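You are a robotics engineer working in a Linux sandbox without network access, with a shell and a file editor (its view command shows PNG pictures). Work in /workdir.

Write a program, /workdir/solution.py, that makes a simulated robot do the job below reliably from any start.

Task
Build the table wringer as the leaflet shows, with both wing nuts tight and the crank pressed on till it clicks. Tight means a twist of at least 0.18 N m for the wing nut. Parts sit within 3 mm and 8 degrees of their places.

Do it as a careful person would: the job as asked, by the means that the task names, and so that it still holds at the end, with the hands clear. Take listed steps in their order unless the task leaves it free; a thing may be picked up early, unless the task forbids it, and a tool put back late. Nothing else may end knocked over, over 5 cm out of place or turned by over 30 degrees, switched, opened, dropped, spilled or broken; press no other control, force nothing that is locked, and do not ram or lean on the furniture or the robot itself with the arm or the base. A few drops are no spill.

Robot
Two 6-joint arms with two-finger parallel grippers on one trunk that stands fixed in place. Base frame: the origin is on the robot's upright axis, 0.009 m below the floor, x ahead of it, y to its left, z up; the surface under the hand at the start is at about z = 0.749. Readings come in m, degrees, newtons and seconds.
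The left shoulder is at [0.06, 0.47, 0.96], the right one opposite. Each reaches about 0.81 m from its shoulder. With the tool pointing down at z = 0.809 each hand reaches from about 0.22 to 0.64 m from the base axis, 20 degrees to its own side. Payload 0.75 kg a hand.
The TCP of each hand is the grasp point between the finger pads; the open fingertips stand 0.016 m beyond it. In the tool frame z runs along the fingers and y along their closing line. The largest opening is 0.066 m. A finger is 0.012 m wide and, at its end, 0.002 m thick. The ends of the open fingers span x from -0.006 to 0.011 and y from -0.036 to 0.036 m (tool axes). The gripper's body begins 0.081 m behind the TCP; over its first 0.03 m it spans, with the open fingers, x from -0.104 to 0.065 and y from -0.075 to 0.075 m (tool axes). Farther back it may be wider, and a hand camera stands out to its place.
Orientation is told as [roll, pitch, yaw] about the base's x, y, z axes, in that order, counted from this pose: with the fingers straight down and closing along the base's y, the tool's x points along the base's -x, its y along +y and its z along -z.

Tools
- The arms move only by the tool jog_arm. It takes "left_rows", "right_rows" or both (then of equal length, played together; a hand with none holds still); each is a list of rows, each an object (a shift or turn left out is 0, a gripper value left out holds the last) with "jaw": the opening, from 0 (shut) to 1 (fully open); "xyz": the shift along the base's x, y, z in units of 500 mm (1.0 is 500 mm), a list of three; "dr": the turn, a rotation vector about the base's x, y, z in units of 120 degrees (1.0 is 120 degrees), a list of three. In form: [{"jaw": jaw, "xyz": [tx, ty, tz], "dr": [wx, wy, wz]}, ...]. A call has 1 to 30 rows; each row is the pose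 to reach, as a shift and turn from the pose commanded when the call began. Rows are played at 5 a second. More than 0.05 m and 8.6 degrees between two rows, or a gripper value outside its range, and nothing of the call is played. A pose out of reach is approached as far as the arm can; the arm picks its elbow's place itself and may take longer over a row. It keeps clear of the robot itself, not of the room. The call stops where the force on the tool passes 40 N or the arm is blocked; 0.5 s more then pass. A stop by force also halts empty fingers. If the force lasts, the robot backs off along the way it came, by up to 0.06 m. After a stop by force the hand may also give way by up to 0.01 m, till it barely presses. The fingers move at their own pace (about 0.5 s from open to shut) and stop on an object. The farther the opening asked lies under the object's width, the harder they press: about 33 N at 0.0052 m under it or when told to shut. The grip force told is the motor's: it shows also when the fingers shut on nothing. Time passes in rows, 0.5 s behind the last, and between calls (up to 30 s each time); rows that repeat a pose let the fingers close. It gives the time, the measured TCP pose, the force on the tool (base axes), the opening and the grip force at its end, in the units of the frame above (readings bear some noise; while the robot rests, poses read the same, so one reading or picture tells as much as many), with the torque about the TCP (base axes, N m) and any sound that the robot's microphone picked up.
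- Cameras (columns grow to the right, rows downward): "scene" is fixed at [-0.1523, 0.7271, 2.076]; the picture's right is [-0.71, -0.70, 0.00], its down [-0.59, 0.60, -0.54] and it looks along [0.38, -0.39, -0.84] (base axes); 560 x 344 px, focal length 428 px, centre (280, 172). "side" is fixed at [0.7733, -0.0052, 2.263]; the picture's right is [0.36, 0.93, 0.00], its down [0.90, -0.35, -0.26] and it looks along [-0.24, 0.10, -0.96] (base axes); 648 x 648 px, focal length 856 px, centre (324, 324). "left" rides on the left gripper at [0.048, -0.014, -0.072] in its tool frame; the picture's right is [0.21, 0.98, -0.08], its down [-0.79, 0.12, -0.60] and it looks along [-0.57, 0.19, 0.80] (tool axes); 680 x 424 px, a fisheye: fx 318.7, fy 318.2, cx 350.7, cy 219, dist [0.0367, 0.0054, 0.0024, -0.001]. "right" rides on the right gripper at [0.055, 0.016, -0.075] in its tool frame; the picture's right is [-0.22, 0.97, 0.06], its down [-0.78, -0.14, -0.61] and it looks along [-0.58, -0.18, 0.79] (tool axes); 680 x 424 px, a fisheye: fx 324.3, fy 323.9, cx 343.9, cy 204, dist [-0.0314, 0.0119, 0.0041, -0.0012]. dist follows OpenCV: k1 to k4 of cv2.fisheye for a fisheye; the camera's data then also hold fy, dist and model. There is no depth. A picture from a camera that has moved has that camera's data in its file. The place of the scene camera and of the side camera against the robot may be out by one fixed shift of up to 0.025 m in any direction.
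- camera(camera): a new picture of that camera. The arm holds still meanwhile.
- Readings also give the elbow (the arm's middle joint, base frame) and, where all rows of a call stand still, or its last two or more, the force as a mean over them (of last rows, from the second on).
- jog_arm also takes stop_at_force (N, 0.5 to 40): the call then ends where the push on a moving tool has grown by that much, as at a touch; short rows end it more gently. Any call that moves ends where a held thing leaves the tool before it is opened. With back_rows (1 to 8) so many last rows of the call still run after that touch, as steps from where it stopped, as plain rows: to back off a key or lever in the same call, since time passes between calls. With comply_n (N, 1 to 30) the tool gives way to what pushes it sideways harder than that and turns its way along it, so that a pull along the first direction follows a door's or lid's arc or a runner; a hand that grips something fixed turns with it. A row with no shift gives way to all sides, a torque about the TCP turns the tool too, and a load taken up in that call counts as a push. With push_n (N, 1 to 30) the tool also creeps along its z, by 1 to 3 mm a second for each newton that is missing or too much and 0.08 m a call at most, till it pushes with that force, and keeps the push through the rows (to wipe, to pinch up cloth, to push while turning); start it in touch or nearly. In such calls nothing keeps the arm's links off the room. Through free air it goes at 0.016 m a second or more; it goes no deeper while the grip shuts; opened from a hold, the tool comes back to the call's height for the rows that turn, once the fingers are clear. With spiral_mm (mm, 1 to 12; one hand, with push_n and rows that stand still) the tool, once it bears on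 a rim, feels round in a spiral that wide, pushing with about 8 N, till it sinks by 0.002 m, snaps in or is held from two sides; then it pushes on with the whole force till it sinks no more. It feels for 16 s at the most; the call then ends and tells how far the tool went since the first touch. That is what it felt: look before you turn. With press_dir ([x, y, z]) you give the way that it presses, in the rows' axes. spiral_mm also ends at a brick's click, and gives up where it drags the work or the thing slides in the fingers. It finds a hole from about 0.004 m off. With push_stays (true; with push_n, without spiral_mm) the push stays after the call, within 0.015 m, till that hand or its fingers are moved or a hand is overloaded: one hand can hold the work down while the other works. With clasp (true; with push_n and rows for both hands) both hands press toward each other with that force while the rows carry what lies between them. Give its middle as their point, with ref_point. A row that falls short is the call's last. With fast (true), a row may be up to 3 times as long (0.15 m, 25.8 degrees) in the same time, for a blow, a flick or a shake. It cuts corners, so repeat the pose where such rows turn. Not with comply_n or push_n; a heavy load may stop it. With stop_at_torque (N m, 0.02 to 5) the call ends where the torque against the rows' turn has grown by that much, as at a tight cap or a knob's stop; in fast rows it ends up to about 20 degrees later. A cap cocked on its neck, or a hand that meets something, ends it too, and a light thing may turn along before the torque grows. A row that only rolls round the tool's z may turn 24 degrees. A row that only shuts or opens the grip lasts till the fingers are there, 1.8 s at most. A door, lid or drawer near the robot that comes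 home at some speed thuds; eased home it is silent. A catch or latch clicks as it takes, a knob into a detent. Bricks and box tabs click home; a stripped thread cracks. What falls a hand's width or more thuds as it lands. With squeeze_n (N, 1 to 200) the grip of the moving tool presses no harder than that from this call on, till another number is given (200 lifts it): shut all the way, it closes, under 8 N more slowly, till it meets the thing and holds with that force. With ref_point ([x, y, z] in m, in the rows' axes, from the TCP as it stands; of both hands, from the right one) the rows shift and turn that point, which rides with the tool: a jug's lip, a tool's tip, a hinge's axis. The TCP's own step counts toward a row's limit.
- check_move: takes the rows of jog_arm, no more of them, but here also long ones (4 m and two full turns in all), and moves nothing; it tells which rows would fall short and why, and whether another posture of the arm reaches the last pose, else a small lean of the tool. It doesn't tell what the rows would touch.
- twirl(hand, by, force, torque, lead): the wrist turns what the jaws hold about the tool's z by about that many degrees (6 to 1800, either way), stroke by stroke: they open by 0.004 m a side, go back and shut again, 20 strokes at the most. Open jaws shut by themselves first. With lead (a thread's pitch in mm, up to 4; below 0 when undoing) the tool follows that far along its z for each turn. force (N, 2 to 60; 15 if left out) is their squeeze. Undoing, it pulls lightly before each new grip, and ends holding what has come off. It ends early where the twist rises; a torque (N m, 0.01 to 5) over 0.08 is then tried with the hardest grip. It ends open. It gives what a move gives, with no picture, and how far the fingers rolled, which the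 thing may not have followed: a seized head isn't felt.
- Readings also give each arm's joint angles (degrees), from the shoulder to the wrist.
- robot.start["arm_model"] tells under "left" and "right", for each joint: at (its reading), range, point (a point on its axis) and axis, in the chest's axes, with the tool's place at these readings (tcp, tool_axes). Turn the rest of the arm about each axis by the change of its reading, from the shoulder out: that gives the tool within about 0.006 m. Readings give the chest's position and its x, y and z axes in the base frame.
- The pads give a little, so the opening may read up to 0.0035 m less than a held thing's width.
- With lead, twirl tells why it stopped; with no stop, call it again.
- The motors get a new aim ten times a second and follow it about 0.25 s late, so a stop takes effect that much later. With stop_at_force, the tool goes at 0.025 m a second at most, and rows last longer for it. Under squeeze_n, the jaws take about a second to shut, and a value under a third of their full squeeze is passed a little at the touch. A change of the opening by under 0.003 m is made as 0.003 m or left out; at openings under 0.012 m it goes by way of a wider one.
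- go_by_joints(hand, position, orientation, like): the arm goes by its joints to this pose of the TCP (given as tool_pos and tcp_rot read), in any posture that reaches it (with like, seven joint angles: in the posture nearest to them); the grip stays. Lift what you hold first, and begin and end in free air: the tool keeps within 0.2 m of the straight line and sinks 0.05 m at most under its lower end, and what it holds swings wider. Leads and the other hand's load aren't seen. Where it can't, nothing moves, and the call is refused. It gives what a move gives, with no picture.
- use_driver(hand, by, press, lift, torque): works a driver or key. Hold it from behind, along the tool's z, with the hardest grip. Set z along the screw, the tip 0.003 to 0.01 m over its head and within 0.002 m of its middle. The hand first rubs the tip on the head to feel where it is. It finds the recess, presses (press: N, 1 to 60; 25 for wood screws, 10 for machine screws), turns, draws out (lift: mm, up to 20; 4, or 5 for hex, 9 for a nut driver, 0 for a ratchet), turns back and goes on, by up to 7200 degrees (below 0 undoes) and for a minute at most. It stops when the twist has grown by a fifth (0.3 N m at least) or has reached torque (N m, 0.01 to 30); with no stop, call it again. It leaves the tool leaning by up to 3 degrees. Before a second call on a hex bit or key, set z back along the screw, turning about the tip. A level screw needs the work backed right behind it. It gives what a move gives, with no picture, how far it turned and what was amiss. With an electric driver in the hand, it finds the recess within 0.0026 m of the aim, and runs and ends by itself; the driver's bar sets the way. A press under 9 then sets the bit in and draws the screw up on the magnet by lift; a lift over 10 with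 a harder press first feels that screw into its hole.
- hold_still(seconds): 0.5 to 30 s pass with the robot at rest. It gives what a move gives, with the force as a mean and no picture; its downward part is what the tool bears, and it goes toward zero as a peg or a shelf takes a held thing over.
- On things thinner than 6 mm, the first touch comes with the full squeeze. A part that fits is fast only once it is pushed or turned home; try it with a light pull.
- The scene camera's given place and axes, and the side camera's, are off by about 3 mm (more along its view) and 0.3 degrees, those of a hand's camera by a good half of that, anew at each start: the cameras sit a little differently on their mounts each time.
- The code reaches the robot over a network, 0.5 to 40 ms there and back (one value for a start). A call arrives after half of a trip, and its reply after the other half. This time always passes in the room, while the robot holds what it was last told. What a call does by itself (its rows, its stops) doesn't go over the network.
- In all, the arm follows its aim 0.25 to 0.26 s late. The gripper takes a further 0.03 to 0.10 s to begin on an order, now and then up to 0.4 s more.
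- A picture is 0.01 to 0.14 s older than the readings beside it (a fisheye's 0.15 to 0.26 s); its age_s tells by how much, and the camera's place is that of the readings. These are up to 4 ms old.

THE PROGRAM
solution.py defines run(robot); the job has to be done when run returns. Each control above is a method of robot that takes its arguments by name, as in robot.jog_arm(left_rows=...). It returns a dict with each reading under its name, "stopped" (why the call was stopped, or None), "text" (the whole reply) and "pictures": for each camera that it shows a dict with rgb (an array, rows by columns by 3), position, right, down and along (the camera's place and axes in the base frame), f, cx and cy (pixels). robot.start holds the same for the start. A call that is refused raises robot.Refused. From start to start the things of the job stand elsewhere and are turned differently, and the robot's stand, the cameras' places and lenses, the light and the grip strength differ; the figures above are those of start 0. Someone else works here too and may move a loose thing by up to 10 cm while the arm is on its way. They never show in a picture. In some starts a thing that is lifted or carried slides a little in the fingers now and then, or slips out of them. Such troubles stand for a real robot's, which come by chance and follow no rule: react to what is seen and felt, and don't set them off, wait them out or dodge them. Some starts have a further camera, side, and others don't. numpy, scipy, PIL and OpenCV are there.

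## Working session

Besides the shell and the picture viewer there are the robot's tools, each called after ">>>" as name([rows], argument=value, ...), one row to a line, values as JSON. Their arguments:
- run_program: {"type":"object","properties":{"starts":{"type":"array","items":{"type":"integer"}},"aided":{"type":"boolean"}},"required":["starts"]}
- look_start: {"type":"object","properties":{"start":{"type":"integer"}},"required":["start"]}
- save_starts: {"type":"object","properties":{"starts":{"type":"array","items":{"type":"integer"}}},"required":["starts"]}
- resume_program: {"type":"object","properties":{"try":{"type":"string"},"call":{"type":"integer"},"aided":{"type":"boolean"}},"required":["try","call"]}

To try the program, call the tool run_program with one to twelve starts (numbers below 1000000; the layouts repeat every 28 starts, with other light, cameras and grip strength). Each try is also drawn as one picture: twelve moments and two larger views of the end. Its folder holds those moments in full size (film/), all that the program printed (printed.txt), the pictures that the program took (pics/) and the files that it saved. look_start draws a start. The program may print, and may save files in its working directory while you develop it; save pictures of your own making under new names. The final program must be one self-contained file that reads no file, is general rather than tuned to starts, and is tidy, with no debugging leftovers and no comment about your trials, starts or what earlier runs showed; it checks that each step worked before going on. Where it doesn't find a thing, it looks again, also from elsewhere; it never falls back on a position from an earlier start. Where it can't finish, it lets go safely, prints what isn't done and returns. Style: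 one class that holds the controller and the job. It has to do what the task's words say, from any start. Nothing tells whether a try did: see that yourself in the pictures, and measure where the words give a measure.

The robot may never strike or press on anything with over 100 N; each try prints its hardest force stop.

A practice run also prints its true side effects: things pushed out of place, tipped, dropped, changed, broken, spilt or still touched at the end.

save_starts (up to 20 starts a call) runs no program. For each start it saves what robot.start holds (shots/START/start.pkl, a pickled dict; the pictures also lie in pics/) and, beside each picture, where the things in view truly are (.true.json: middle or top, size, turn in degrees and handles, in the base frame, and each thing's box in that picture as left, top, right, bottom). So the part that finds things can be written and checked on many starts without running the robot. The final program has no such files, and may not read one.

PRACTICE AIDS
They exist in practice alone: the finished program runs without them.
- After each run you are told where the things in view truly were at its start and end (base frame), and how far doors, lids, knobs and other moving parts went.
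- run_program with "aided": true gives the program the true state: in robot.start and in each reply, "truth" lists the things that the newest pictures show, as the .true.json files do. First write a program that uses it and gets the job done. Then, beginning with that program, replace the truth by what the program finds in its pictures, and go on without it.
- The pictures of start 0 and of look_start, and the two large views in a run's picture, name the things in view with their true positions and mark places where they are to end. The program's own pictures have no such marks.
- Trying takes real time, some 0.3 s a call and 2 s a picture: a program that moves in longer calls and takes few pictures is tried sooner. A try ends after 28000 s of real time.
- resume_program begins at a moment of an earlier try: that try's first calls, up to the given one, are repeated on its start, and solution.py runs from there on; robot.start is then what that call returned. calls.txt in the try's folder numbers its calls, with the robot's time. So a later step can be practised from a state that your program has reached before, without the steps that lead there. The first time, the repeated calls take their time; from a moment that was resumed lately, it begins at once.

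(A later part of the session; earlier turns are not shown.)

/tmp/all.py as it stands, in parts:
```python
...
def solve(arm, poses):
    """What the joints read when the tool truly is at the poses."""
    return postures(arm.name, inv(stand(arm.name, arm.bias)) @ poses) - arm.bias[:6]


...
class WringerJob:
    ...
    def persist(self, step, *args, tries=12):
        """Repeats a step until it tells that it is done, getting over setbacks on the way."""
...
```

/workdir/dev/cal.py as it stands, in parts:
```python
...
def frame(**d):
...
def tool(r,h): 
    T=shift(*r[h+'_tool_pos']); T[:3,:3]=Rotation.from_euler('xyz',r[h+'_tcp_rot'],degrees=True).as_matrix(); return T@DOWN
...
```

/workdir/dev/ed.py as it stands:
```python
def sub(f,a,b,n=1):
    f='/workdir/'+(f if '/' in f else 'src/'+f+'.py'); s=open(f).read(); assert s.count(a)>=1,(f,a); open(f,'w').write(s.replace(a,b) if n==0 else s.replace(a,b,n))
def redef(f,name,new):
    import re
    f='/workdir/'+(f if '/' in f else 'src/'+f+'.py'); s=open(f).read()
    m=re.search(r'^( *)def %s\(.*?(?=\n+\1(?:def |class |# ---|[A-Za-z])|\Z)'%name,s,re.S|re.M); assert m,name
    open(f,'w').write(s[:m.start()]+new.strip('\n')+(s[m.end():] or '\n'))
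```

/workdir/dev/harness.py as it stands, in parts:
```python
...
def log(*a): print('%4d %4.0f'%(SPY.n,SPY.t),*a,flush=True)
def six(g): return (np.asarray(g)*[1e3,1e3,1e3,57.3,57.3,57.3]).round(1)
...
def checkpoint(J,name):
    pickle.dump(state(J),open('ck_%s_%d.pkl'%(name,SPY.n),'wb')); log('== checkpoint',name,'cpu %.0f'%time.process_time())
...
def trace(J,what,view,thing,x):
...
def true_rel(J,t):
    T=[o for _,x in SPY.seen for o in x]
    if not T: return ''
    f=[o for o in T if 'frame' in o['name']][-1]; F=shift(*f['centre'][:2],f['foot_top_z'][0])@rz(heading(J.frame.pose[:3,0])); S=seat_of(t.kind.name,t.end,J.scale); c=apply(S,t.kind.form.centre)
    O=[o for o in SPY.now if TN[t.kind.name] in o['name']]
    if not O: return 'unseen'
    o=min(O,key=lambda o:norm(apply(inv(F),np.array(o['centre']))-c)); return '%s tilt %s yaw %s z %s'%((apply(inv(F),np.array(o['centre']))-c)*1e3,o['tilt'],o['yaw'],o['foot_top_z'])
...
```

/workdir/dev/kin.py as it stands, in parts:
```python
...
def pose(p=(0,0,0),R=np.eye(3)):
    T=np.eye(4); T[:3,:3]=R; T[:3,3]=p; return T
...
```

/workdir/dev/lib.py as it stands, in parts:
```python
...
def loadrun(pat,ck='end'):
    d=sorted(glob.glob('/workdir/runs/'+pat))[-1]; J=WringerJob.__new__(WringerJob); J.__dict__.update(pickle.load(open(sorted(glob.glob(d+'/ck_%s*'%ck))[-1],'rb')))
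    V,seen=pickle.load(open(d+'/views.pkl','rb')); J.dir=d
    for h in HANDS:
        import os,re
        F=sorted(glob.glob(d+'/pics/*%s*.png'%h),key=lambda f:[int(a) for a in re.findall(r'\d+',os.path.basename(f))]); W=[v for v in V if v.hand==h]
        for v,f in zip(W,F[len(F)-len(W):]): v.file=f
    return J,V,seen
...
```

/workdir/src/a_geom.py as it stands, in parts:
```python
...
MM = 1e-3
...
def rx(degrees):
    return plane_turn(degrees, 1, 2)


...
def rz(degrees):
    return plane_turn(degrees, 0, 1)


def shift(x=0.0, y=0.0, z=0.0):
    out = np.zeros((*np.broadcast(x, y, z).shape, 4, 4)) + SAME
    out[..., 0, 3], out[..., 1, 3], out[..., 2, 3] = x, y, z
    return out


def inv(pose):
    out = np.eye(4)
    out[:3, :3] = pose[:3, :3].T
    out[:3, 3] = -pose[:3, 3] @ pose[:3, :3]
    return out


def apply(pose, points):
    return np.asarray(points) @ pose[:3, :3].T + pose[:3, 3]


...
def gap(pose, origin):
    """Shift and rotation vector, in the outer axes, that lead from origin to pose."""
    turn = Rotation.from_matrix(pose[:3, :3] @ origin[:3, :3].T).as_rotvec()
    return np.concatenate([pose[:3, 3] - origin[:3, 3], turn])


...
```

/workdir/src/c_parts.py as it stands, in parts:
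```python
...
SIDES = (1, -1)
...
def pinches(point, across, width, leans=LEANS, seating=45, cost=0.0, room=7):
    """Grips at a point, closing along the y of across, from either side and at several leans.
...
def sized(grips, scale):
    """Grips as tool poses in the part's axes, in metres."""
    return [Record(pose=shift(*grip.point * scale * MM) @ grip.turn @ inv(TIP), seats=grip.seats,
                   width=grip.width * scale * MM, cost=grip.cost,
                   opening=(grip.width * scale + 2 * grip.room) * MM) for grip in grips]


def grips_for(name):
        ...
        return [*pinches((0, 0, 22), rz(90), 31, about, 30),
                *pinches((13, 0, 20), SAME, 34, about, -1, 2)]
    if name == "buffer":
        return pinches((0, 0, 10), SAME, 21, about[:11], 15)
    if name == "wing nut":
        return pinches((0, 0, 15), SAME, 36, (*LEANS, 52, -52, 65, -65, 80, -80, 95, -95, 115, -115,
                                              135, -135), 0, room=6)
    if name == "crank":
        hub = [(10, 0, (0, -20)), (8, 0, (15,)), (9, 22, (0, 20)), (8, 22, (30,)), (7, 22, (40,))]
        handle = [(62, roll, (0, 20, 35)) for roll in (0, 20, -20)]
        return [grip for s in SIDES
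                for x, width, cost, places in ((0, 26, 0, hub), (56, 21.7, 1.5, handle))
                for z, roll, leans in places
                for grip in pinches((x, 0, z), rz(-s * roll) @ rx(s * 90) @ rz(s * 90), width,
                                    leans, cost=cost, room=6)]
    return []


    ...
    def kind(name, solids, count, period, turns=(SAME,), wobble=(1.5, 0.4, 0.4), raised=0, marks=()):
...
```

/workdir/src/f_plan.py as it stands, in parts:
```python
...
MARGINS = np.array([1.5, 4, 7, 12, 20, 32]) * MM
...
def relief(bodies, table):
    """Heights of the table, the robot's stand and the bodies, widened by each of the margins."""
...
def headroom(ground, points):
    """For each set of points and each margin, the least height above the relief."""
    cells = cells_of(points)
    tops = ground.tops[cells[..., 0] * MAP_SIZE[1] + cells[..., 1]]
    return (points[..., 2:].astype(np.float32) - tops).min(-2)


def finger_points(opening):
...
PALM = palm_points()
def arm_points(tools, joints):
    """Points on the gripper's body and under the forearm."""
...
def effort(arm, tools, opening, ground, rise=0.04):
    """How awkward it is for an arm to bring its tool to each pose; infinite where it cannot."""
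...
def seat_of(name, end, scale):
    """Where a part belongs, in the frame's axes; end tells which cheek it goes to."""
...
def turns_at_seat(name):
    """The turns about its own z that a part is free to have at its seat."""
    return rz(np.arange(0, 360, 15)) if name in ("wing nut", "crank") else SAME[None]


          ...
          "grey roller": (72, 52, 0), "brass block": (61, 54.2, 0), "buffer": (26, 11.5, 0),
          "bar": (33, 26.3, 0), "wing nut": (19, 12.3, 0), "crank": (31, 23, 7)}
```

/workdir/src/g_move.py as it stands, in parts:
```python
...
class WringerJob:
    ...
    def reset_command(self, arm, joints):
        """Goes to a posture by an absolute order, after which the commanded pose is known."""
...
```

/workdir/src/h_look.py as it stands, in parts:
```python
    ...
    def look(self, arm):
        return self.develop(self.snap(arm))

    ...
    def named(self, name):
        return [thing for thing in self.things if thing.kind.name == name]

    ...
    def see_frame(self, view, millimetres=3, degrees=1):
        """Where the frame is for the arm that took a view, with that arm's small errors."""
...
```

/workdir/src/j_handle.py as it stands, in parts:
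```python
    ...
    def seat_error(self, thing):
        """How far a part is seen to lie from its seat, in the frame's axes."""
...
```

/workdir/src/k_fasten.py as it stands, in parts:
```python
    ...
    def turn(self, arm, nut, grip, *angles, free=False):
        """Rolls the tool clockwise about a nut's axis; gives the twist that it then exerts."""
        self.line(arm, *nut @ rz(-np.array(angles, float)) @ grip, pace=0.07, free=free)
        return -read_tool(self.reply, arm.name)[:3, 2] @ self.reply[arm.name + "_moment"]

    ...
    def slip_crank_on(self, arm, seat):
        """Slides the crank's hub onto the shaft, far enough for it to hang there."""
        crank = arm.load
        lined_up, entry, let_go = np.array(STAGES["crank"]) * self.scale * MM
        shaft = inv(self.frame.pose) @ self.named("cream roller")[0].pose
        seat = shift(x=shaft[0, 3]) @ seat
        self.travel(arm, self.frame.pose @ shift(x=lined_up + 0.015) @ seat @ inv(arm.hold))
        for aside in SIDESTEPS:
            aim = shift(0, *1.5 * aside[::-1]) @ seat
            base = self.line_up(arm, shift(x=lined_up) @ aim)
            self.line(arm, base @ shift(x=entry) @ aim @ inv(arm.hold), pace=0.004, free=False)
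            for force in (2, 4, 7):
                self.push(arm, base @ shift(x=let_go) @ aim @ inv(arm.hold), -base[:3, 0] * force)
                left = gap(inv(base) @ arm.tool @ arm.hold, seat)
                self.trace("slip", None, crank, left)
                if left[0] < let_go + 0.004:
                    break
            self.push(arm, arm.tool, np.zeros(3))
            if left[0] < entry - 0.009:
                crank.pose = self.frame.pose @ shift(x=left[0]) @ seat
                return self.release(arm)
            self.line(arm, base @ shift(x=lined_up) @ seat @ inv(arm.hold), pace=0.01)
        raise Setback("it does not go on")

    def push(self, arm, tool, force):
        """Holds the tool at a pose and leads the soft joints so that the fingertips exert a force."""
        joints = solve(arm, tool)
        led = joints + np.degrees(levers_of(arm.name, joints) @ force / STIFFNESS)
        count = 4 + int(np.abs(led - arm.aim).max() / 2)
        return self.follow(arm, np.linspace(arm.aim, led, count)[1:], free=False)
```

View /tmp/t.jpg

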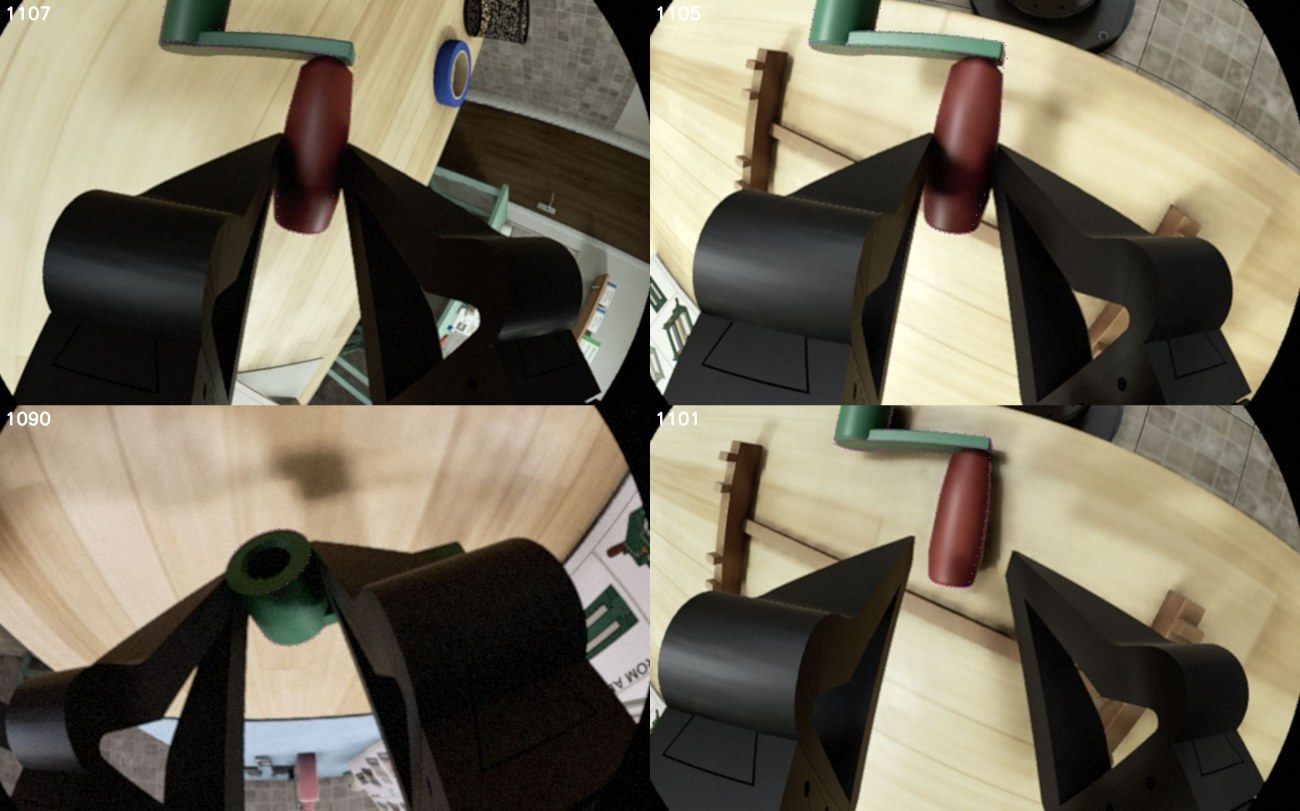

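```bash
cd /workdir/dev; cat lib.py | head -40; cat > c1.py <<'EOF'
from lib import *
J,V,seen=loadrun('025*','nuts')
t=J.named('crank')[0]; arm=J.arms['left']
ground=J.ground(t)
seats=seat_of('crank',1,J.scale)@turns_at_seat('crank')
flat=relief([],J.table); lie=t.kind.lies
for z,roll,lean in [(10,0,0),(8,0,15),(9,22,20),(8,22,30),(7,22,35),(7,22,40),(7,22,45),(7,22,50),(7,30,45)]:
  for side in (0,1):
    g=sized(pinches((0,0,z),rz(-roll)@rx(90)@rz(90),26,(lean,),room=6),J.scale)[side]
    out=[]
    for d in (7,12):
        T=J.frame.pose@shift(x=d*MM)@seats@g.pose; e=effort(arm,T,g.opening,ground,0.01); i=e.argmin() if np.isfinite(e.min()) else T[:,2,2].argmin()
        out.append('%.1f f%d b%d'%(e[i],(headroom(ground,apply(T[i],finger_points(g.opening)))>-.0015).sum(),(headroom(ground,arm_points(T[i:i+1],solve(arm,T[i:i+1])))>MARGINS*.7).sum()))
    low=max((apply(l@g.pose,PALM)[:,2].min(),apply(l@g.pose,finger_points(g.opening))[:,2].min()) for l in lie)
    F=np.array([(x,y,zz) for x in np.linspace(13,30,9) for y in(-8,8) for zz in (23,28)])*MM*J.scale; P=apply(inv(g.pose),F)*1e3
    lo,hi=np.interp(P[:,2],[-30,16],[-18.8,-2.6]),np.interp(P[:,2],[-30,16],[16.8,7.6]); oy=19+np.interp(P[:,2],[-30,16],[22,2])
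    print(z,roll,lean,'cam outer' if g.pose[2,0]>0 else 'cam inner',out,'low',np.array(low)*1e3,'arm gap %.1f'%np.max([lo-P[:,0],P[:,0]-hi,P[:,2]-16,abs(P[:,1])-oy],0).min(),solve(arm,T[i]))
EOF
python c1.py
```

```text
import sys,time,glob
from util import *
SRC=''.join(open(f).read() for f in sorted(glob.glob('/workdir/src/*.py'))); open('/tmp/all.py','w').write(SRC); exec(compile(SRC,'/tmp/all.py','exec'))
np.set_printoptions(suppress=True,precision=2,linewidth=200)
def tr(L,name):
    out=[]
    for r in L:
        for t in r['truth']:
            if name in t['name'] and not any(norm(np.subtract(t['centre'],u['centre']))<.004 for u in out): out.append(t)
    return out
def tpose(o): return shift(*o['centre'][:2],o['foot_top_z'][0])@rz(o['yaw'])
def draw(v,items,z=2,crop=None,gam=.7,others=()):
    im=zoom((255*(v.rgb[...,::-1]/255.)**gam).astype(np.uint8),z); c=(340*z,212*z)
    for n,(form,T) in enumerate(items):
        o=edges_in(v,form,T,list(others)+[it for m,it in enumerate(items) if m!=n],1.5)
        for p in o.pixels: cv2.circle(im,tuple(np.round((p+.5)*z-.5).astype(int).tolist()),1 if z>=2 else 0,[(255,0,255),(255,255,0),(0,0,255)][n%3],-1)
        if n==0: c=project(v.lens,apply(inv(v.pose)@T,form.centre))*z
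    return cv2.getRectSubPix(im,crop,(float(c[0]),float(c[1]))) if crop else im
def label(im,t): cv2.putText(im,t,(3,14),0,.45,(0,0,0),3); cv2.putText(im,t,(3,14),0,.45,(255,255,255),1); return im
def loadrun(pat,ck='end'):
    d=sorted(glob.glob('/workdir/runs/'+pat))[-1]; J=WringerJob.__new__(WringerJob); J.__dict__.update(pickle.load(open(sorted(glob.glob(d+'/ck_%s*'%ck))[-1],'rb')))
    V,seen=pickle.load(open(d+'/views.pkl','rb')); J.dir=d
    for h in HANDS:
        import os,re
        F=sorted(glob.glob(d+'/pics/*%s*.png'%h),key=lambda f:[int(a) for a in re.findall(r'\d+',os.path.basename(f))]); W=[v for v in V if v.hand==h]
        for v,f in zip(W,F[len(F)-len(W):]): v.file=f
    return J,V,seen
def dev(J,v):
    if v.rgb is None: v.rgb=np.ascontiguousarray(cv2.imread(v.file)[...,::-1])
    return J.develop(v)
def topview(J,S,st=.003):
    x,y=np.mgrid[.95:.12:-st,1.0:-.75:-st]; im=np.ascontiguousarray((np.exp(mosaic(S,np.dstack([x,y,0*x+J.table]))[0])-8).astype(np.uint8)[...,::-1]); px=lambda p:(round((1.0-p[1])/st),round((.95-p[0])/st))
    cv2.polylines(im,[np.array([px(apply(J.plot,[a*.35,b*.7,0])) for a,b in((1,1),(1,-1),(-1,-1),(-1,1))])],True,(0,0,255),1)
    for t in J.things:
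        if t.pose is not None:
            cv2.polylines(im,[cv2.convexHull(np.array([px(p) for p in corners_of(t)]))],True,(255,0,255),1)
            if getattr(t.kind,'small',0): cv2.putText(im,t.kind.name[:2],px(middle(t)+[0,-.025,0]),0,.4,(255,0,0),1)
    return im
PAL=np.float32([(0,0,0),(90,90,90),(0,200,0),(255,0,255),(20,70,130),(0,220,255),(0,0,255),(200,255,200),(255,120,0),(255,255,255),(60,0,0)])
def oddsim(v): return np.clip(v.odds/255.@PAL,0,255).astype(np.uint8)
10 0 0 cam inner ['inf f0 b0', 'inf f0 b0'] low [85.76  8.6 ] arm gap 3.1 [-14.2   45.44  64.7   -3.7   68.3   53.81]
10 0 0 cam outer ['inf f0 b0', 'inf f0 b0'] low [82.38  8.6 ] arm gap 4.8 [ -13.77   44.79   65.94   -3.7    67.72 -125.75]
8 0 15 cam inner ['9.7 f2 b1', '4.1 f1 b5'] low [66.6   7.52] arm gap 1.3 [-33.59  43.96  92.88  76.44  57.38 -30.94]
8 0 15 cam outer ['inf f1 b0', '4.6 f1 b4'] low [61.96  7.52] arm gap 3.6 [-33.37  43.28  94.22  76.98  57.12 148.32]
9 22 20 cam inner ['4.4 f1 b4', '2.4 f2 b4'] low [39.48  0.02] arm gap 2.7 [-32.93  45.12  85.72  64.    60.35 -17.24]
9 22 20 cam outer ['5.6 f1 b4', '3.8 f2 b4'] low [38.31  0.02] arm gap 4.3 [-32.75  44.32  87.17  64.42  59.98 162.13]
8 22 30 cam inner ['9.9 f2 b1', '2.3 f2 b5'] low [16.98 -0.38] arm gap 1.3 [-33.76  51.61  74.23  58.82  72.73 -11.53]
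8 22 30 cam outer ['4.2 f3 b2', '2.4 f3 b3'] low [23.32 -0.38] arm gap 3.3 [ -27.06   52.85   58.56   32.16   80.67 -155.06]
7 22 35 cam inner ['4.6 f1 b5', '2.9 f3 b3'] low [ 5.52 -0.51] arm gap 0.7 [-31.08  55.07  61.22  45.04  80.82   8.78]
7 22 35 cam outer ['2.0 f3 b4', '2.1 f3 b4'] low [15.55 -0.51] arm gap 2.9 [ -27.72   57.14   51.81   33.9    87.59 -154.28]
7 22 40 cam inner ['3.4 f2 b4', '2.9 f3 b4'] low [-6.01 -0.62] arm gap -0.6 [-31.37  59.75  53.52  45.5   87.97  10.82]
7 22 40 cam outer ['2.7 f3 b5', '3.1 f3 b5'] low [ 7.63 -0.62] arm gap 1.8 [ -28.32   62.32   43.42   35.92   94.99 -152.65]
7 22 45 cam inner ['4.7 f2 b5', '4.7 f3 b5'] low [-17.49  -0.68] arm gap -1.9 [-31.52  65.2   44.36  46.53  95.41  13.58]
7 22 45 cam outer ['inf f3 b4', '4.7 f3 b5'] low [-0.35 -0.68] arm gap 0.6 [ -31.49   63.62   47.04   46.46   94.68 -167.24]
7 22 50 cam inner ['inf f3 b5', 'inf f3 b5'] low [-28.82  -0.7 ] arm gap -3.3 [-24.43  80.22  10.5   31.31 126.19  58.37]
7 22 50 cam outer ['inf f3 b4', 'inf f3 b5'] low [-8.32 -0.7 ] arm gap -0.7 [ -24.2    79.89   10.5    31.59  126.33 -121.16]
7 30 45 cam inner ['4.5 f2 b5', '5.0 f2 b5'] low [-20.61  -2.82] arm gap -0.0 [-32.64  64.35  48.57  50.72  93.41   5.8 ]
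7 30 45 cam outer ['4.1 f3 b5', '4.8 f3 b5'] low [-4.81 -2.82] arm gap 2.3 [ -30.08   65.62   40.59   41.99   98.29 -158.07]
```

```bash
cd /workdir/dev; python - <<'EOF'
from ed import *
sub('c_parts','''        hub = [(10, 0, (0, -20)), (8, 0, (15,)), (9, 22, (0, 20)), (8, 22, (30,)), (7, 22, (40,))]
        handle = [(62, roll, (0, 20, 35)) for roll in (0, 20, -20)]
        return [grip for s in SIDES
                for x, width, cost, places in ((0, 26, 0, hub), (56, 21.7, 1.5, handle))
                for z, roll, leans in places
                for grip in pinches((x, 0, z), rz(-s * roll) @ rx(s * 90) @ rz(s * 90), width,
                                    leans, cost=cost, room=6)]
''','''        hub = [(10, 0, (0, -20)), (8, 0, (15,)), (9, 15, (0, 20)), (7.5, 15, (27,)), (7, 15, (34,))]
        handle = [(62, roll, (0, 20, 35)) for roll in (0, 20, -20)]
        grips = [grip for s in SIDES
                 for x, width, cost, places in ((0, 26, 0, hub), (56, 21.7, 3, handle))
                 for z, roll, leans in places
                 for grip in pinches((x, 0, z), rz(-s * roll) @ rx(s * 90) @ rz(s * 90), width,
                                     leans, cost=cost, room=6)]
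        for grip in grips:   # it goes on by its hub, with the hand leaning away from the wringer
            grip.seats = grip.point[0] == 0 and grip.turn[2, 2] < -0.4
        return grips
''')
sub('k_fasten','''            for force in (2, 4, 7):
                self.push(arm, base @ shift(x=let_go) @ aim @ inv(arm.hold), -base[:3, 0] * force)
                left = gap(inv(base) @ arm.tool @ arm.hold, seat)
                self.trace("slip", None, crank, left)
                if left[0] < let_go + 0.004:
                    break
''','''            left = gap(inv(base) @ arm.tool @ arm.hold, seat)
            for force in (0, 1, 2, 4, 6, 9, 12, 15):
                ahead = shift(x=max(left[0] - 0.005, 0))
                self.push(arm, base @ ahead @ aim @ inv(arm.hold), -base[:3, 0] * force)
                left = gap(inv(base) @ arm.tool @ arm.hold, seat)
                self.trace("slip %d %s" % (force, self.reply["left_ft_force"]), None, crank, left)
                if left[0] < 0.001 or force > 3 and left[0] > entry - 0.005:
                    break
''')
sub('f_plan','"crank": (31, 23, 7)','"crank": (31, 23, 3)')
EOF
cd ..; cat > dev/x4.py <<'EOF'
RESUME=['/workdir/runs/025_start48/ck_nuts_1080.pkl']
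def main(J):
    t=J.named('crank')[0]; R=J.named('cream roller')[0]
    f=WringerJob.slip_crank_on; p=WringerJob.push
    def g(J,arm,seat): J.crank_seat=seat; checkpoint(J,'crank'); return f(J,arm,seat)
    def pp(J,arm,*a): r=p(J,arm,*a); J.look(arm); log('      true',true_rel(J,t),true_rel(J,R)[:18]); return r
    WringerJob.slip_crank_on=g; WringerJob.push=pp
    J.persist(J.advance,t,tries=4); checkpoint(J,'slipped'); J.seat_error(t); J.seat_error(R)
EOF
dev/mk dev/harness.py dev/x4.py
```

```text
(no output)
```

>>> resume_program(try="025_start48", call=1080, aided=true)

```text
start 48: the program ran to its end; ended at 1704 s after 127 calls; force stops 0; side effects: none; picture: runs/026_start48/film.png
truly, at the start (base frame, m): green wringer frame middle [0.625, 0.071, 0.834], turned -78.0 degrees; white drip pan middle [0.607, 0.304, 0.745], turned -162.0 degrees; wooden bearing block middle [0.528, 0.549, 0.746], turned -169.0 degrees; wooden bearing block middle [0.617, -0.125, 0.746], turned 109.0 degrees; brass pressure block middle [0.424, -0.209, 0.758], turned 139.0 degrees; brass pressure block middle [0.51, -0.143, 0.758], turned -35.0 degrees; red rubber buffer middle [0.447, 0.414, 0.746], turned -173.0 degrees; red rubber buffer middle [0.463, -0.323, 0.746], turned 8.0 degrees; cream drive roller middle [0.481, 0.07, 0.761], turned -7.0 degrees; grey top roller middle [0.403, 0.076, 0.761], turned 177.0 degrees; green top bar middle [0.753, 0.5, 0.743], turned -87.0 degrees; wing nut middle [0.534, -0.306, 0.744], turned -90.0 degrees; wing nut middle [0.577, -0.162, 0.744], turned 31.0 degrees; green wringer crank middle [0.614, -0.315, 0.749], turned 16.0 degrees; wooden roller rest middle [0.438, 0.075, 0.75], turned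 -93.0 degrees
truly, at the end (base frame, m): green wringer frame middle [0.516, 0.484, 0.834], turned -68.0 degrees; white drip pan middle [0.518, 0.483, 0.753], turned -68.0 degrees; wooden bearing block middle [0.564, 0.367, 0.802], turned 112.0 degrees; wooden bearing block middle [0.469, 0.602, 0.802], turned -68.0 degrees; brass pressure block middle [0.563, 0.367, 0.874], turned 112.0 degrees; brass pressure block middle [0.468, 0.602, 0.874], turned -68.0 degrees; red rubber buffer middle [0.563, 0.367, 0.895], turned 123.0 degrees; red rubber buffer middle [0.469, 0.601, 0.895], turned 172.0 degrees; cream drive roller middle [0.519, 0.477, 0.813], turned -158.0 degrees; grey top roller middle [0.516, 0.486, 0.851], turned -158.0 degrees; green top bar middle [0.517, 0.485, 0.912], turned -68.0 degrees; wing nut middle [0.582, 0.374, 0.929], turned -143.0 degrees; wing nut middle [0.488, 0.609, 0.929], turned -120.0 degrees; green wringer crank middle [0.569, 0.298, 0.787], turned -175.0 degrees; wooden roller rest middle [0.434, 0.076, 0.75], turned -93.0 degrees
```

```bash
cd /workdir; dev/lo 026 0 9999 "twist 0.0|down" | head -90
```

```text
1080 1578 resumed /workdir/runs/025_start48/ck_nuts_1080.pkl
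1080 1578 LEG crank right cost 10.8 at [613.5 -315 744.1] tilt 20 [397.8 22.9 748.8]
1083 1584 lying crank s43 w44 n119 [-2.9 1.4 1.7 -0.8 0 0.1] 
1085 1586 lying crank s42 w39 n120 [-0.8 -1.1 0.2 -1.7 1.4 0.1] 
1087 1588 grasp crank [-0.6 0.5 -0.3 0.1 0 -0.1] 
1090 1591 load crank s44 w35 n101 [-0.5 0.2 -1.7 0.2 -0.9 -0.2] dw -1.4
1092 1597 load crank s39 w33 n97 [0 0.1 -0.1 -0.1 0.3 -0.1] dw -1.4
1096 1602 LEG crank left cost 3.8 at [373.9 65.1 747.4] tilt 32 seat
1099 1609 lying crank s31 w32 n118 [-0.7 1.8 -1.8 2.1 0 -0.7] 
1101 1611 lying crank s38 w37 n51 [0.2 1.1 0.7 -0.5 -0.9 0.7] 
1102 1612 grasp crank [-0.9 0 1 0.1 0.2 0 ] 
1105 1615 load crank s49 w21 n21 [-0.3 0.1 -0.5 0.3 -0.3 -0.1] dw -1.0
1105 1615 == checkpoint crank cpu 4
1107 1621 load crank s55 w25 n21 [-0.1 0 0.1 0.1 -0.2 0 ] dw -1.0
1107 1621 frame frame s48 w49 n109 [-1.1 1.6 -1.6 0.1 0.5 -0.7] 
1107 1621 lineup crank [18.2 2.1 4.3 0 -1.1 0.9] 
1110 1623 load crank s54 w23 n22 [-0.2 -0.1 0.1 -0.3 -0.7 0.1] dw -1.0
1110 1623 frame frame s45 w45 n153 [-1.4 0.7 -0.7 0.2 0.3 -0.3] 
1110 1623 lineup crank [-1.4 -0.6 -3.6 0 -0.2 -0.8] 
1113 1625 load crank s55 w24 n22 [0 0 0 0.1 -0.4 0 ] dw -1.0
1113 1625 frame frame s44 w45 n159 [-2.1 0.2 -2.1 0.2 0.3 -0.3] 
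1113 1625 lineup crank [0.4 1 3.6 0 -0.7 -0.2] 
1116 1628 true [23.3 18.3 31.8] tilt 90 yaw 20.0 z [0.791, 0.847] [1.3 -0.9 0.4] t
1116 1628 slip 0 [10.6, -7.6, -5.2] crank [21.1 -2.3 -2.9 -0.3 0.2 -0.9] 
1118 1630 true [23.3 18.3 31.8] tilt 90 yaw 20.0 z [0.791, 0.847] [1.3 -0.9 0.4] t
1118 1630 slip 1 [6.5, -4.1, -5.0] crank [20.8 -2.6 -2.9 -0.2 0.2 -1.1] 
1120 1631 true [23.3 18.3 31.8] tilt 90 yaw 20.0 z [0.791, 0.847] [0.4 -0.5 0.4] t
1120 1631 slip 2 [7.8, -6.8, -5.0] crank [20.3 -2.4 -2.9 -0.2 0.2 -1 ] 
1122 1632 true [22 17.7 31.8] tilt 90 yaw 20.0 z [0.791, 0.847] [0.4 -0.5 1.4] t
1122 1632 slip 4 [9.7, -7.8, -5.6] crank [19.6 -2.6 -2.6 -0.2 0.4 -0.9] 
1124 1634 true [23.7 19.2 33.8] tilt 90 yaw 20.0 z [0.793, 0.849] [-0.5 -0.1 0.4] t
1126 1635 load crank s52 w18 n22 [0 0 0 -0.1 0 0 ] dw -1.0
1126 1635 frame frame s45 w46 n158 [-1.2 1.1 -1.4 0.2 0.3 -0.4] 
1126 1635 lineup crank [-0.4 -1.5 0.2 0 0 0.3] 
1129 1638 true [21.9 19.9 30.8] tilt 90 yaw 20.0 z [0.791, 0.846] [-0.5 -0.1 0.4] t
1129 1638 slip 0 [10.4, -8.3, -5.6] crank [19.8 -1.7 -4.3 -0.5 0.2 -0.8] 
1131 1640 true [22.8 19.6 30.8] tilt 90 yaw 20.0 z [0.791, 0.846] [-0.5 -0.1 0.4] t
1131 1640 slip 1 [9.4, -7.1, -5.6] crank [19.9 -2 -4.4 -0.3 0.2 -1 ] 
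1133 1641 true [22.8 19.6 31.8] tilt 90 yaw 20.0 z [0.791, 0.846] [-0.5 -0.1 0.4] t
1133 1641 slip 2 [7.9, -6.9, -5.5] crank [19.6 -2.2 -4.2 -0.2 0.3 -1.2] 
1135 1642 true [21.5 19 31.8] tilt 90 yaw 20.0 z [0.791, 0.846] [-0.5 -0.1 0.4] t
1135 1642 slip 4 [8.9, -8.4, -5.3] crank [19.2 -2.4 -4.1 -0.1 0.4 -1.2] 
1137 1644 true [22.4 18.6 31.8] tilt 90 yaw 19.0 z [0.791, 0.847] [-0.5 -0.1 0.4] t
1139 1645 load crank s52 w18 n22 [0 0 0 0 -0.1 0 ] dw -1.0
1139 1645 frame frame s45 w44 n156 [-1.6 0.6 -1.3 0.2 0.3 -0.4] 
1139 1645 lineup crank [-0.2 0.1 -1.3 0 0 -0.1] 
1142 1648 true [21.9 19.9 31.8] tilt 90 yaw 20.0 z [0.792, 0.847] [-0.9 -1.1 0.4] t
1142 1648 slip 0 [9.9, -7.1, -6.2] crank [19.1 -1.5 -3.4 -0.2 0.2 -0.6] 
1144 1650 true [21.5 19 32.8] tilt 90 yaw 20.0 z [0.792, 0.847] [-0.9 -1.1 0.4] t
1144 1650 slip 1 [11.0, -9.2, -6.2] crank [18.8 -1.7 -3.3 -0.1 0 -1.3] 
1146 1651 true [21.5 19 32.8] tilt 90 yaw 20.0 z [0.792, 0.847] [-0.9 -1.1 0.4] t
1146 1651 slip 2 [9.5, -6.8, -6.2] crank [18.6 -1.8 -3.3 -0.1 0 -1.2] 
1148 1652 true [21.5 19 32.8] tilt 90 yaw 20.0 z [0.792, 0.848] [-1.8 -0.7 0.4] t
1148 1652 slip 4 [11.9, -11.4, -5.8] crank [18.2 -2.1 -3.1 -0.1 0.2 -1.3] 
1150 1654 true [21.1 18.1 30.8] tilt 90 yaw 19.0 z [0.79, 0.846] [-1.8 -0.7 0.4] t
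1152 1655 load crank s52 w18 n22 [0 0 0 -0.1 0.1 0 ] dw -1.0
1152 1655 frame frame s46 w45 n155 [-1.2 1.1 -1.3 0.2 0.3 -0.5] 
1152 1655 lineup crank [-0.3 -0.6 1.5 0 -0.1 0 ] 
1155 1658 true [20.4 21.6 28.8] tilt 90 yaw 20.0 z [0.788, 0.844] [-1.8 -0.7 0.4] t
1155 1658 slip 0 [8.9, -7.0, -6.0] crank [18.7 -0.6 -6.8 -0.3 0.6 -0.4] 
1157 1659 true [20.9 20.3 28.8] tilt 90 yaw 20.0 z [0.789, 0.844] [-1.8 -0.7 0.4] t
1157 1659 slip 1 [9.5, -7.5, -5.6] crank [18.6 -0.7 -6.4 -0.3 0.3 -0.9] 
1159 1661 true [20.9 20.3 28.8] tilt 90 yaw 20.0 z [0.789, 0.844] [-1.8 -0.7 0.4] t
1159 1661 slip 2 [10.8, -8.6, -6.5] crank [18.4 -0.8 -6.5 -0.1 0.4 -1.1] 
1161 1662 true [20.9 20.3 28.8] tilt 90 yaw 20.0 z [0.789, 0.844] [-1.8 -0.7 0.4] t
1161 1662 slip 4 [9.4, -8.5, -6.3] crank [17.9 -1.2 -6.4 -0.1 0.5 -1.1] 
1163 1664 true [21.3 21.2 29.8] tilt 91 yaw 19.0 z [0.788, 0.845] [-2.7 -0.3 0.4] t
1165 1665 load crank s52 w18 n22 [0 0 0 -0.1 0.2 0 ] dw -1.0
1165 1665 frame frame s44 w44 n159 [-1.3 0.9 -1.3 0.2 0.3 -0.4] 
1165 1665 lineup crank [-0.2 -1.3 0.5 0 0.3 0.3] 
1168 1668 true [19.9 22.9 29.8] tilt 90 yaw 20.0 z [0.79, 0.845] [-2.7 -0.3 0.4] t
1168 1668 slip 0 [9.1, -5.6, -6.0] crank [17.7 0.5 -5.2 -0.4 0.4 -0.5] 
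1170 1669 true [20.4 21.6 30.8] tilt 90 yaw 20.0 z [0.79, 0.845] [-2.7 -0.3 0.4] t
1170 1669 slip 1 [10.9, -8.8, -6.2] crank [17.5 -0.1 -5.1 -0.3 0.3 -1.1] 
1172 1671 true [20 20.7 30.8] tilt 90 yaw 19.0 z [0.79, 0.846] [-2.7 -0.3 0.4] t
1172 1671 slip 2 [11.6, -8.8, -5.8] crank [17.4 -0.1 -5 0.1 0.4 -1.4] 
1174 1672 true [20 20.7 30.8] tilt 90 yaw 19.0 z [0.79, 0.846] [-2.7 -0.3 0.4] t
1174 1672 slip 4 [14.0, -10.9, -7.7] crank [17.1 -0.2 -4.9 0 0.4 -1.4] 
1176 1674 true [21.3 21.2 30.8] tilt 90 yaw 19.0 z [0.79, 0.845] [-2.7 -0.3 0.4] t
1178 1675 load crank s52 w18 n22 [0.1 0 -0.1 0.1 0.1 0 ] dw -1.0
1178 1675 frame frame s46 w46 n155 [-1.7 0.9 -1 0.2 0.3 -0.4] 
1178 1675 lineup crank [-0.4 2.3 -0.2 0 0.1 0 ] 
1181 1677 load crank s52 w18 n21 [0.1 0 0 -0.2 0.5 0 ] dw -1.0
1181 1677 frame frame s45 w45 n158 [-1.1 1 -1.1 0.2 0.3 -0.4] 
1181 1677 lineup crank [-1 -0.9 -1.5 0 1 0.4] 
1184 1679 load crank s52 w18 n21 [0.1 0 0 0 0.3 0 ] dw -1.0
1184 1679 frame frame s45 w45 n153 [-1.6 1 -1.1 0.1 0.4 -0.4] 
1184 1679 lineup crank [-1 -0.1 -2 0 0.2 0.1] 
1187 1682 true [18.7 20.2 36.8] tilt 89 yaw 21.0 z [0.795, 0.852] [-2.7 -0.3 0.4] t
1187 1682 slip 0 [6.8, -4.6, -5.2] crank [16.6 -1.8 -0.2 0 0 -0.2] 
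```

```bash
cd /workdir; dev/lo 026 1187 9999 "twist 0.0|down" | sed 's/tilt.*z \[/z [/' | head -40; grep -E "^11(0[6-9]|1[0-5]|2[5-8]) " runs/026*/moves.txt | sed 's/  */ /g' | cut -c1-200; dev/tl '026*' 1113 1184
```

```text
1187 1682 true [18.7 20.2 36.8] z [0.795, 0.852] [-2.7 -0.3 0.4] t
1187 1682 slip 0 [6.8, -4.6, -5.2] crank [16.6 -1.8 -0.2 0 0 -0.2] 
1189 1683 true [17.4 19.6 37.8] z [0.796, 0.853] [-2.7 -0.3 0.4] t
1189 1683 slip 1 [5.7, -5.6, -3.6] crank [15.1 -2.2 1 0.1 -0.2 -0.5] 
1191 1685 true [12.4 20.6 37.8] z [0.797, 0.854] [-2.7 -0.3 0.4] t
1191 1685 slip 2 [5.2, -6.1, -2.5] crank [10.4 -1.6 1.2 0.3 -0.1 0 ] 
1193 1686 true [5.2 21.4 37.8] z [0.797, 0.854] [-2.7 -0.3 0.4] t
1193 1686 slip 4 [4.9, -6.1, -1.8] crank [3 -0.8 1.3 0.3 0.1 0.3] 
1195 1688 true [-0.8 22.8 36.8] z [0.797, 0.851] [-3.7 0.1 0.4] t
1195 1688 slip 6 [7.4, -8.3, -3.6] crank [-2.9 -0.7 1.2 0.1 -0.3 0.4] 
1197 1689 true [-0.8 22.8 37.8] z [0.798, 0.852] [-3.7 0.1 0.4] t
1199 1692 == checkpoint slipped cpu 8
1201 1694 frame frame s47 w46 n249 [-0.4 0.2 -0.5 -0.2 0.1 -0.6] 
1201 1694 seated crank s2 w1 n119 [-1.9 -0.2 -0.5 -0.2 0.1 -0.6] 
1203 1698 frame frame s48 w32 n322 [-2.3 0.4 -0.2 -0.2 0.2 -0.2] 
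1203 1698 seated crank s5 w5 n106 [-1.5 -2.1 -1.9 -0.5 -0.2 0.1] 
1205 1701 frame frame s50 w46 n353 [-2.3 0 -1.9 -0.4 0.1 -0.4] 
1205 1701 seated crank s5 w4 n102 [-3.3 0.7 -0.6 -0.4 0.2 -0.3] 
1207 1704 frame frame s46 w38 n352 [-2.5 0.7 0 -0.1 0.2 -0.2] 
1207 1704 seated crank s3 w3 n140 [-2.4 0.2 0.2 0 0.2 -0.2] 
Traceback (most recent call last):
 File "solution.py", line 2357, in run
 try: main(J)
 ~~~~^^^
 File "solution.py", line 2368, in main
 J.persist(J.advance,t,tries=4); checkpoint(J,'slipped'); J.seat_error(t); J.seat_error(R)
 ~~~~~~~~~~~~^^^
 File "solution.py", line 2059, in seat_error
 raise Setback("it is not seen at its seat")
<run_path>.Setback: it is not seen at its seat
1207 1704 == checkpoint end cpu 10
1106 travel slip_crank_on 24 dq [ 6.4 8.1 -10.7 89.6 17.4 112.9] eq [-0.1 -0.2 -0.4 -0.4 0.2 -0.1] err [ 1.6 -1.6 2.8 -0.3 -0.6 0.3] sag [ 0.1 1. 0.6 -0.2 -0.3 0.4]
1108 settle line_up 3 dq [ 0.8 -2.6 6.5 1.5 -2.7 -1.5] eq [ 0.1 0.9 -0.6 -0.3 0.4 0.1] err [-1.5 0.3 -6.4 -0.1 0.7 0.4] sag [ 0.1 1.6 0.3 -0.4 -0.1 0.4]
1109 settle line_up 2 dq [-0.1 -0.9 0.6 0.3 -0.4 -0.1] eq [ 0. 0.3 -0.1 -0.2 0.1 0.1] err [-0.9 -0.1 -2.4 -0.1 0.3 0.2] sag [ 0.1 1.8 0.2 -0.5 0. 0.5]
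1111 settle line_up 1 dq [-0. 0.4 -1.6 -0.5 1.4 0.6] eq [ 0. -0.5 0.4 0.3 -0.4 -0.3] err [ 0.6 0.7 2.9 0.1 -0.5 -0.2] sag [ 0.1 1.5 0.4 -0.3 -0.2 0.3]
1112 settle line_up 1 dq [-0. 0.5 -0.4 -0.3 0.4 0.3] eq [ 0. -0.5 0.4 0.3 -0.3 -0.3] err [ 0.8 0.5 3. 0.1 -0.5 -0.2] sag [ 0.1 1.2 0.6 -0.1 -0.4 0.1]
1114 line slip_crank_on 4 dq [ 0.3 -0.4 1.8 0.5 -0.4 -0.7] eq [-0. 0.4 -0.4 -0.3 0.1 0.6] err [-0.3 -0.5 -3.1 -0.3 0.6 -0.1] sag [ 0.1 1.2 0.6 -0.1 -0.4 0.1]
1115 push pp 3 dq [ 0.3 -1.2 1.9 0.7 -0.8 -1.1] eq [-0.5 0.4 -0.5 -0.2 -0.1 0.6] err [ 2.4 -4.8 -2.7 -0.2 0.4 -0.8] sag [ 0.1 1.2 0.6 -0.1 -0.4 0.1]
1125 line slip_crank_on 3 dq [-0.3 1.7 -3.9 -1. 2. 1.1] eq [-0. -0.2 0.1 -0.2 0.2 0. ] err [-0.7 -0.4 1.4 -0.1 -0. 0.2] sag [ 0.1 1.1 0.7 -0.2 -0.3 0.1]
1127 line slip_crank_on 4 dq [ 0.6 -1. 2.2 0.6 -1.2 -0.5] eq [ 0. 0.7 -0.6 -0.5 0.3 0.6] err [-0.7 -0.6 -4.7 -0.3 0.8 0.2] sag [ 0.1 1.1 0.7 -0.2 -0.3 0.1]
1128 push pp 3 dq [ 0.3 -1.5 2.2 0.9 -1. -1.1] eq [-0.3 0.7 -0.7 -0.4 -0.2 0.8] err [ 2.3 -3.6 -4.3 -0.4 0.5 -0.7] sag [ 0.1 1.1 0.7 -0.2 -0.3 0.1]
```

View /tmp/t.jpg

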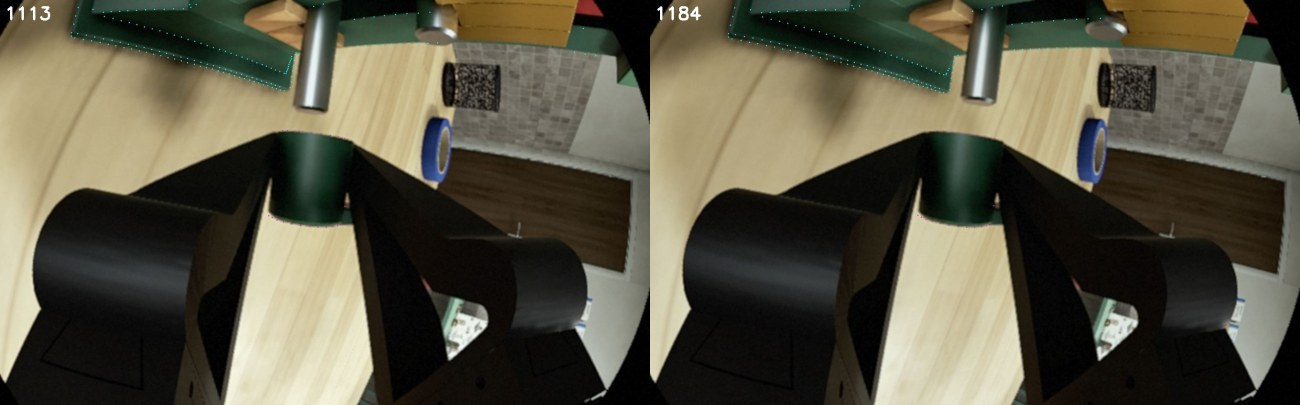

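```bash
cd /workdir; cat > dev/x4.py <<'EOF'
RESUME=['/workdir/runs/026_start48/ck_crank_1105.pkl']
def main(J):
    t=J.named('crank')[0]; R=J.named('cream roller')[0]; G=J.named('grey roller')[0]; arm=J.arms['left']
    J.reset_command(arm,arm.joints-[0.1,1.2,0.6,-.1,-.3,.1]); arm.sag=np.array([0.1,1.2,0.6,-.1,-.3,.1])
    base=J.see_frame(J.look(arm)); seat=J.crank_seat; left=gap(inv(base)@arm.tool@arm.hold,seat)
    for f in (4,6,8,10,12,14,16,18,20,22,24,26,28,0):
        J.push(arm,base@shift(x=left[0]-.001)@seat@inv(arm.hold),-base[:3,0]*f); F=J.reply['left_ft_force']; left=gap(inv(base)@arm.tool@arm.hold,seat); J.look(arm)
        log(f,F,six(left),true_rel(J,t)[:18],true_rel(J,R)[:18],true_rel(J,G)[:18],[o['centre'] for o in SPY.now if 'frame' in o['name']])
    checkpoint(J,'pressed'); J.see_frame(J.look(arm))
EOF
dev/mk dev/harness.py dev/x4.py; cat > dev/m1.py <<'EOF'
import re,glob,numpy as np,sys
np.set_printoptions(suppress=True,precision=2,linewidth=200)
for f in sorted(glob.glob('/workdir/runs/01[89]*/moves.txt')+glob.glob('/workdir/runs/025*/moves.txt')):
    R=[[np.array(x.split(),float) for x in re.findall(r'\[([^\]]*)\]',l)]+[l.split()[1:3]] for l in open(f)]
    out=[[] for _ in range(6)]; same=[[] for _ in range(6)]
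    for a,b in zip(R,R[1:]):
        if b[4][0] not in('settle','line') or b[4][1] not in('line_up','grasp','put_down') or a[4][0] not in('settle','line'): continue
        for j in range(6):
            if abs(a[0][j])>.4 and abs(b[0][j])>.4: (out if a[0][j]*b[0][j]<0 else same)[j].append(-b[1][j]*np.sign(b[0][j]))
    print(f[14:26],'rev',np.array([np.mean(o or 0) for o in out]),[len(o) for o in out],np.array([np.std(o or 0) for o in out]),'same',np.array([np.mean(o or 0) for o in same]),np.array([np.std(o or 0) for o in same]))
EOF
python dev/m1.py
```

```text
018_start28/ rev [0.  0.  0.  0.  0.1 0. ] [0, 0, 0, 0, 1, 0] [0. 0. 0. 0. 0. 0.] same [0.  0.1 0.  0.  0.  0. ] [0. 0. 0. 0. 0. 0.]
018_start29/ rev [0. 0. 0. 0. 0. 0.] [0, 0, 0, 0, 0, 0] [0. 0. 0. 0. 0. 0.] same [ 0.   0.1 -0.1  0.4  0.   0.1] [0. 0. 0. 0. 0. 0.]
018_start33/ rev [0.  0.  0.3 0.  0.  0. ] [0, 0, 1, 0, 1, 0] [0. 0. 0. 0. 0. 0.] same [0.   0.2  0.   0.   0.35 0.  ] [0.   0.07 0.   0.   0.35 0.  ]
018_start35/ rev [0. 0. 0. 0. 0. 0.] [0, 0, 0, 0, 0, 0] [0. 0. 0. 0. 0. 0.] same [0. 0. 0. 0. 0. 0.] [0. 0. 0. 0. 0. 0.]
019_start28/ rev [0.  0.3 0.  0.  0.  0. ] [0, 2, 0, 0, 0, 0] [0.  0.1 0.  0.  0.  0. ] same [ 0.    0.13 -0.06  0.   -0.09  0.  ] [0.   0.23 0.22 0.   0.23 0.  ]
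019_start33/ rev [0.   0.   0.1  0.   0.4  0.13] [0, 0, 3, 0, 2, 3] [0.   0.   0.16 0.   0.4  0.19] same [-0.1   0.25 -0.05 -0.03 -0.08  0.15] [0.   0.42 0.36 0.09 0.34 0.35]
019_start35/ rev [0. 0. 0. 0. 0. 0.] [0, 0, 0, 0, 0, 0] [0. 0. 0. 0. 0. 0.] same [ 0.2   0.32  0.1  -0.07 -0.08 -0.1 ] [0.   0.3  0.1  0.12 0.27 0.3 ]
019_start48/ rev [ 0.    0.2   0.04 -0.7   0.   -0.1 ] [0, 1, 8, 1, 6, 4] [0.   0.   0.22 0.   0.2  0.23] same [ 0.02  0.09  0.03 -0.    0.06  0.04] [0.11 0.19 0.27 0.23 0.28 0.24]
025_start48/ rev [ 0.05  0.3  -0.03 -0.1   0.2   0.12] [2, 2, 6, 5, 2, 5] [0.05 0.1  0.25 0.13 0.1  0.07] same [ 0.12  0.22 -0.11  0.03  0.02  0.14] [0.17 0.22 0.24 0.25 0.23 0.19]
```

>>> resume_program(try="026_start48", call=1197, aided=true)

```text
start 48: the program ran to its end; ended at 1714 s after 31 calls; force stops 0; side effects: wringer crank is still touched; picture: runs/027_start48/film.png
truly, at the start (base frame, m): green wringer frame middle [0.625, 0.071, 0.834], turned -78.0 degrees; white drip pan middle [0.607, 0.304, 0.745], turned -162.0 degrees; wooden bearing block middle [0.528, 0.549, 0.746], turned -169.0 degrees; wooden bearing block middle [0.617, -0.125, 0.746], turned 109.0 degrees; brass pressure block middle [0.424, -0.209, 0.758], turned 139.0 degrees; brass pressure block middle [0.51, -0.143, 0.758], turned -35.0 degrees; red rubber buffer middle [0.447, 0.414, 0.746], turned -173.0 degrees; red rubber buffer middle [0.463, -0.323, 0.746], turned 8.0 degrees; cream drive roller middle [0.481, 0.07, 0.761], turned -7.0 degrees; grey top roller middle [0.403, 0.076, 0.761], turned 177.0 degrees; green top bar middle [0.753, 0.5, 0.743], turned -87.0 degrees; wing nut middle [0.534, -0.306, 0.744], turned -90.0 degrees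; wing nut middle [0.577, -0.162, 0.744], turned 31.0 degrees; green wringer crank middle [0.614, -0.315, 0.749], turned 16.0 degrees; wooden roller rest middle [0.438, 0.075, 0.75], turned -93.0 degrees
truly, at the end (base frame, m): green wringer frame middle [0.516, 0.484, 0.834], turned -68.0 degrees; white drip pan middle [0.518, 0.483, 0.753], turned -68.0 degrees; wooden bearing block middle [0.564, 0.367, 0.802], turned 112.0 degrees; wooden bearing block middle [0.469, 0.602, 0.802], turned -68.0 degrees; brass pressure block middle [0.564, 0.367, 0.874], turned 112.0 degrees; brass pressure block middle [0.469, 0.602, 0.874], turned -68.0 degrees; red rubber buffer middle [0.564, 0.367, 0.895], turned 123.0 degrees; cream drive roller middle [0.517, 0.481, 0.814], turned -158.0 degrees; grey top roller middle [0.515, 0.491, 0.851], turned -158.0 degrees; green top bar middle [0.517, 0.485, 0.912], turned -68.0 degrees; wing nut middle [0.582, 0.374, 0.929], turned -143.0 degrees; wing nut middle [0.488, 0.609, 0.929], turned -120.0 degrees; green wringer crank middle [0.606, 0.322, 0.824], turned 22.0 degrees; wooden roller rest middle [0.434, 0.076, 0.75], turned -93.0 degrees; masking tape middle [0.957, 0.507, 0.749], turned -137.0 degrees
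```

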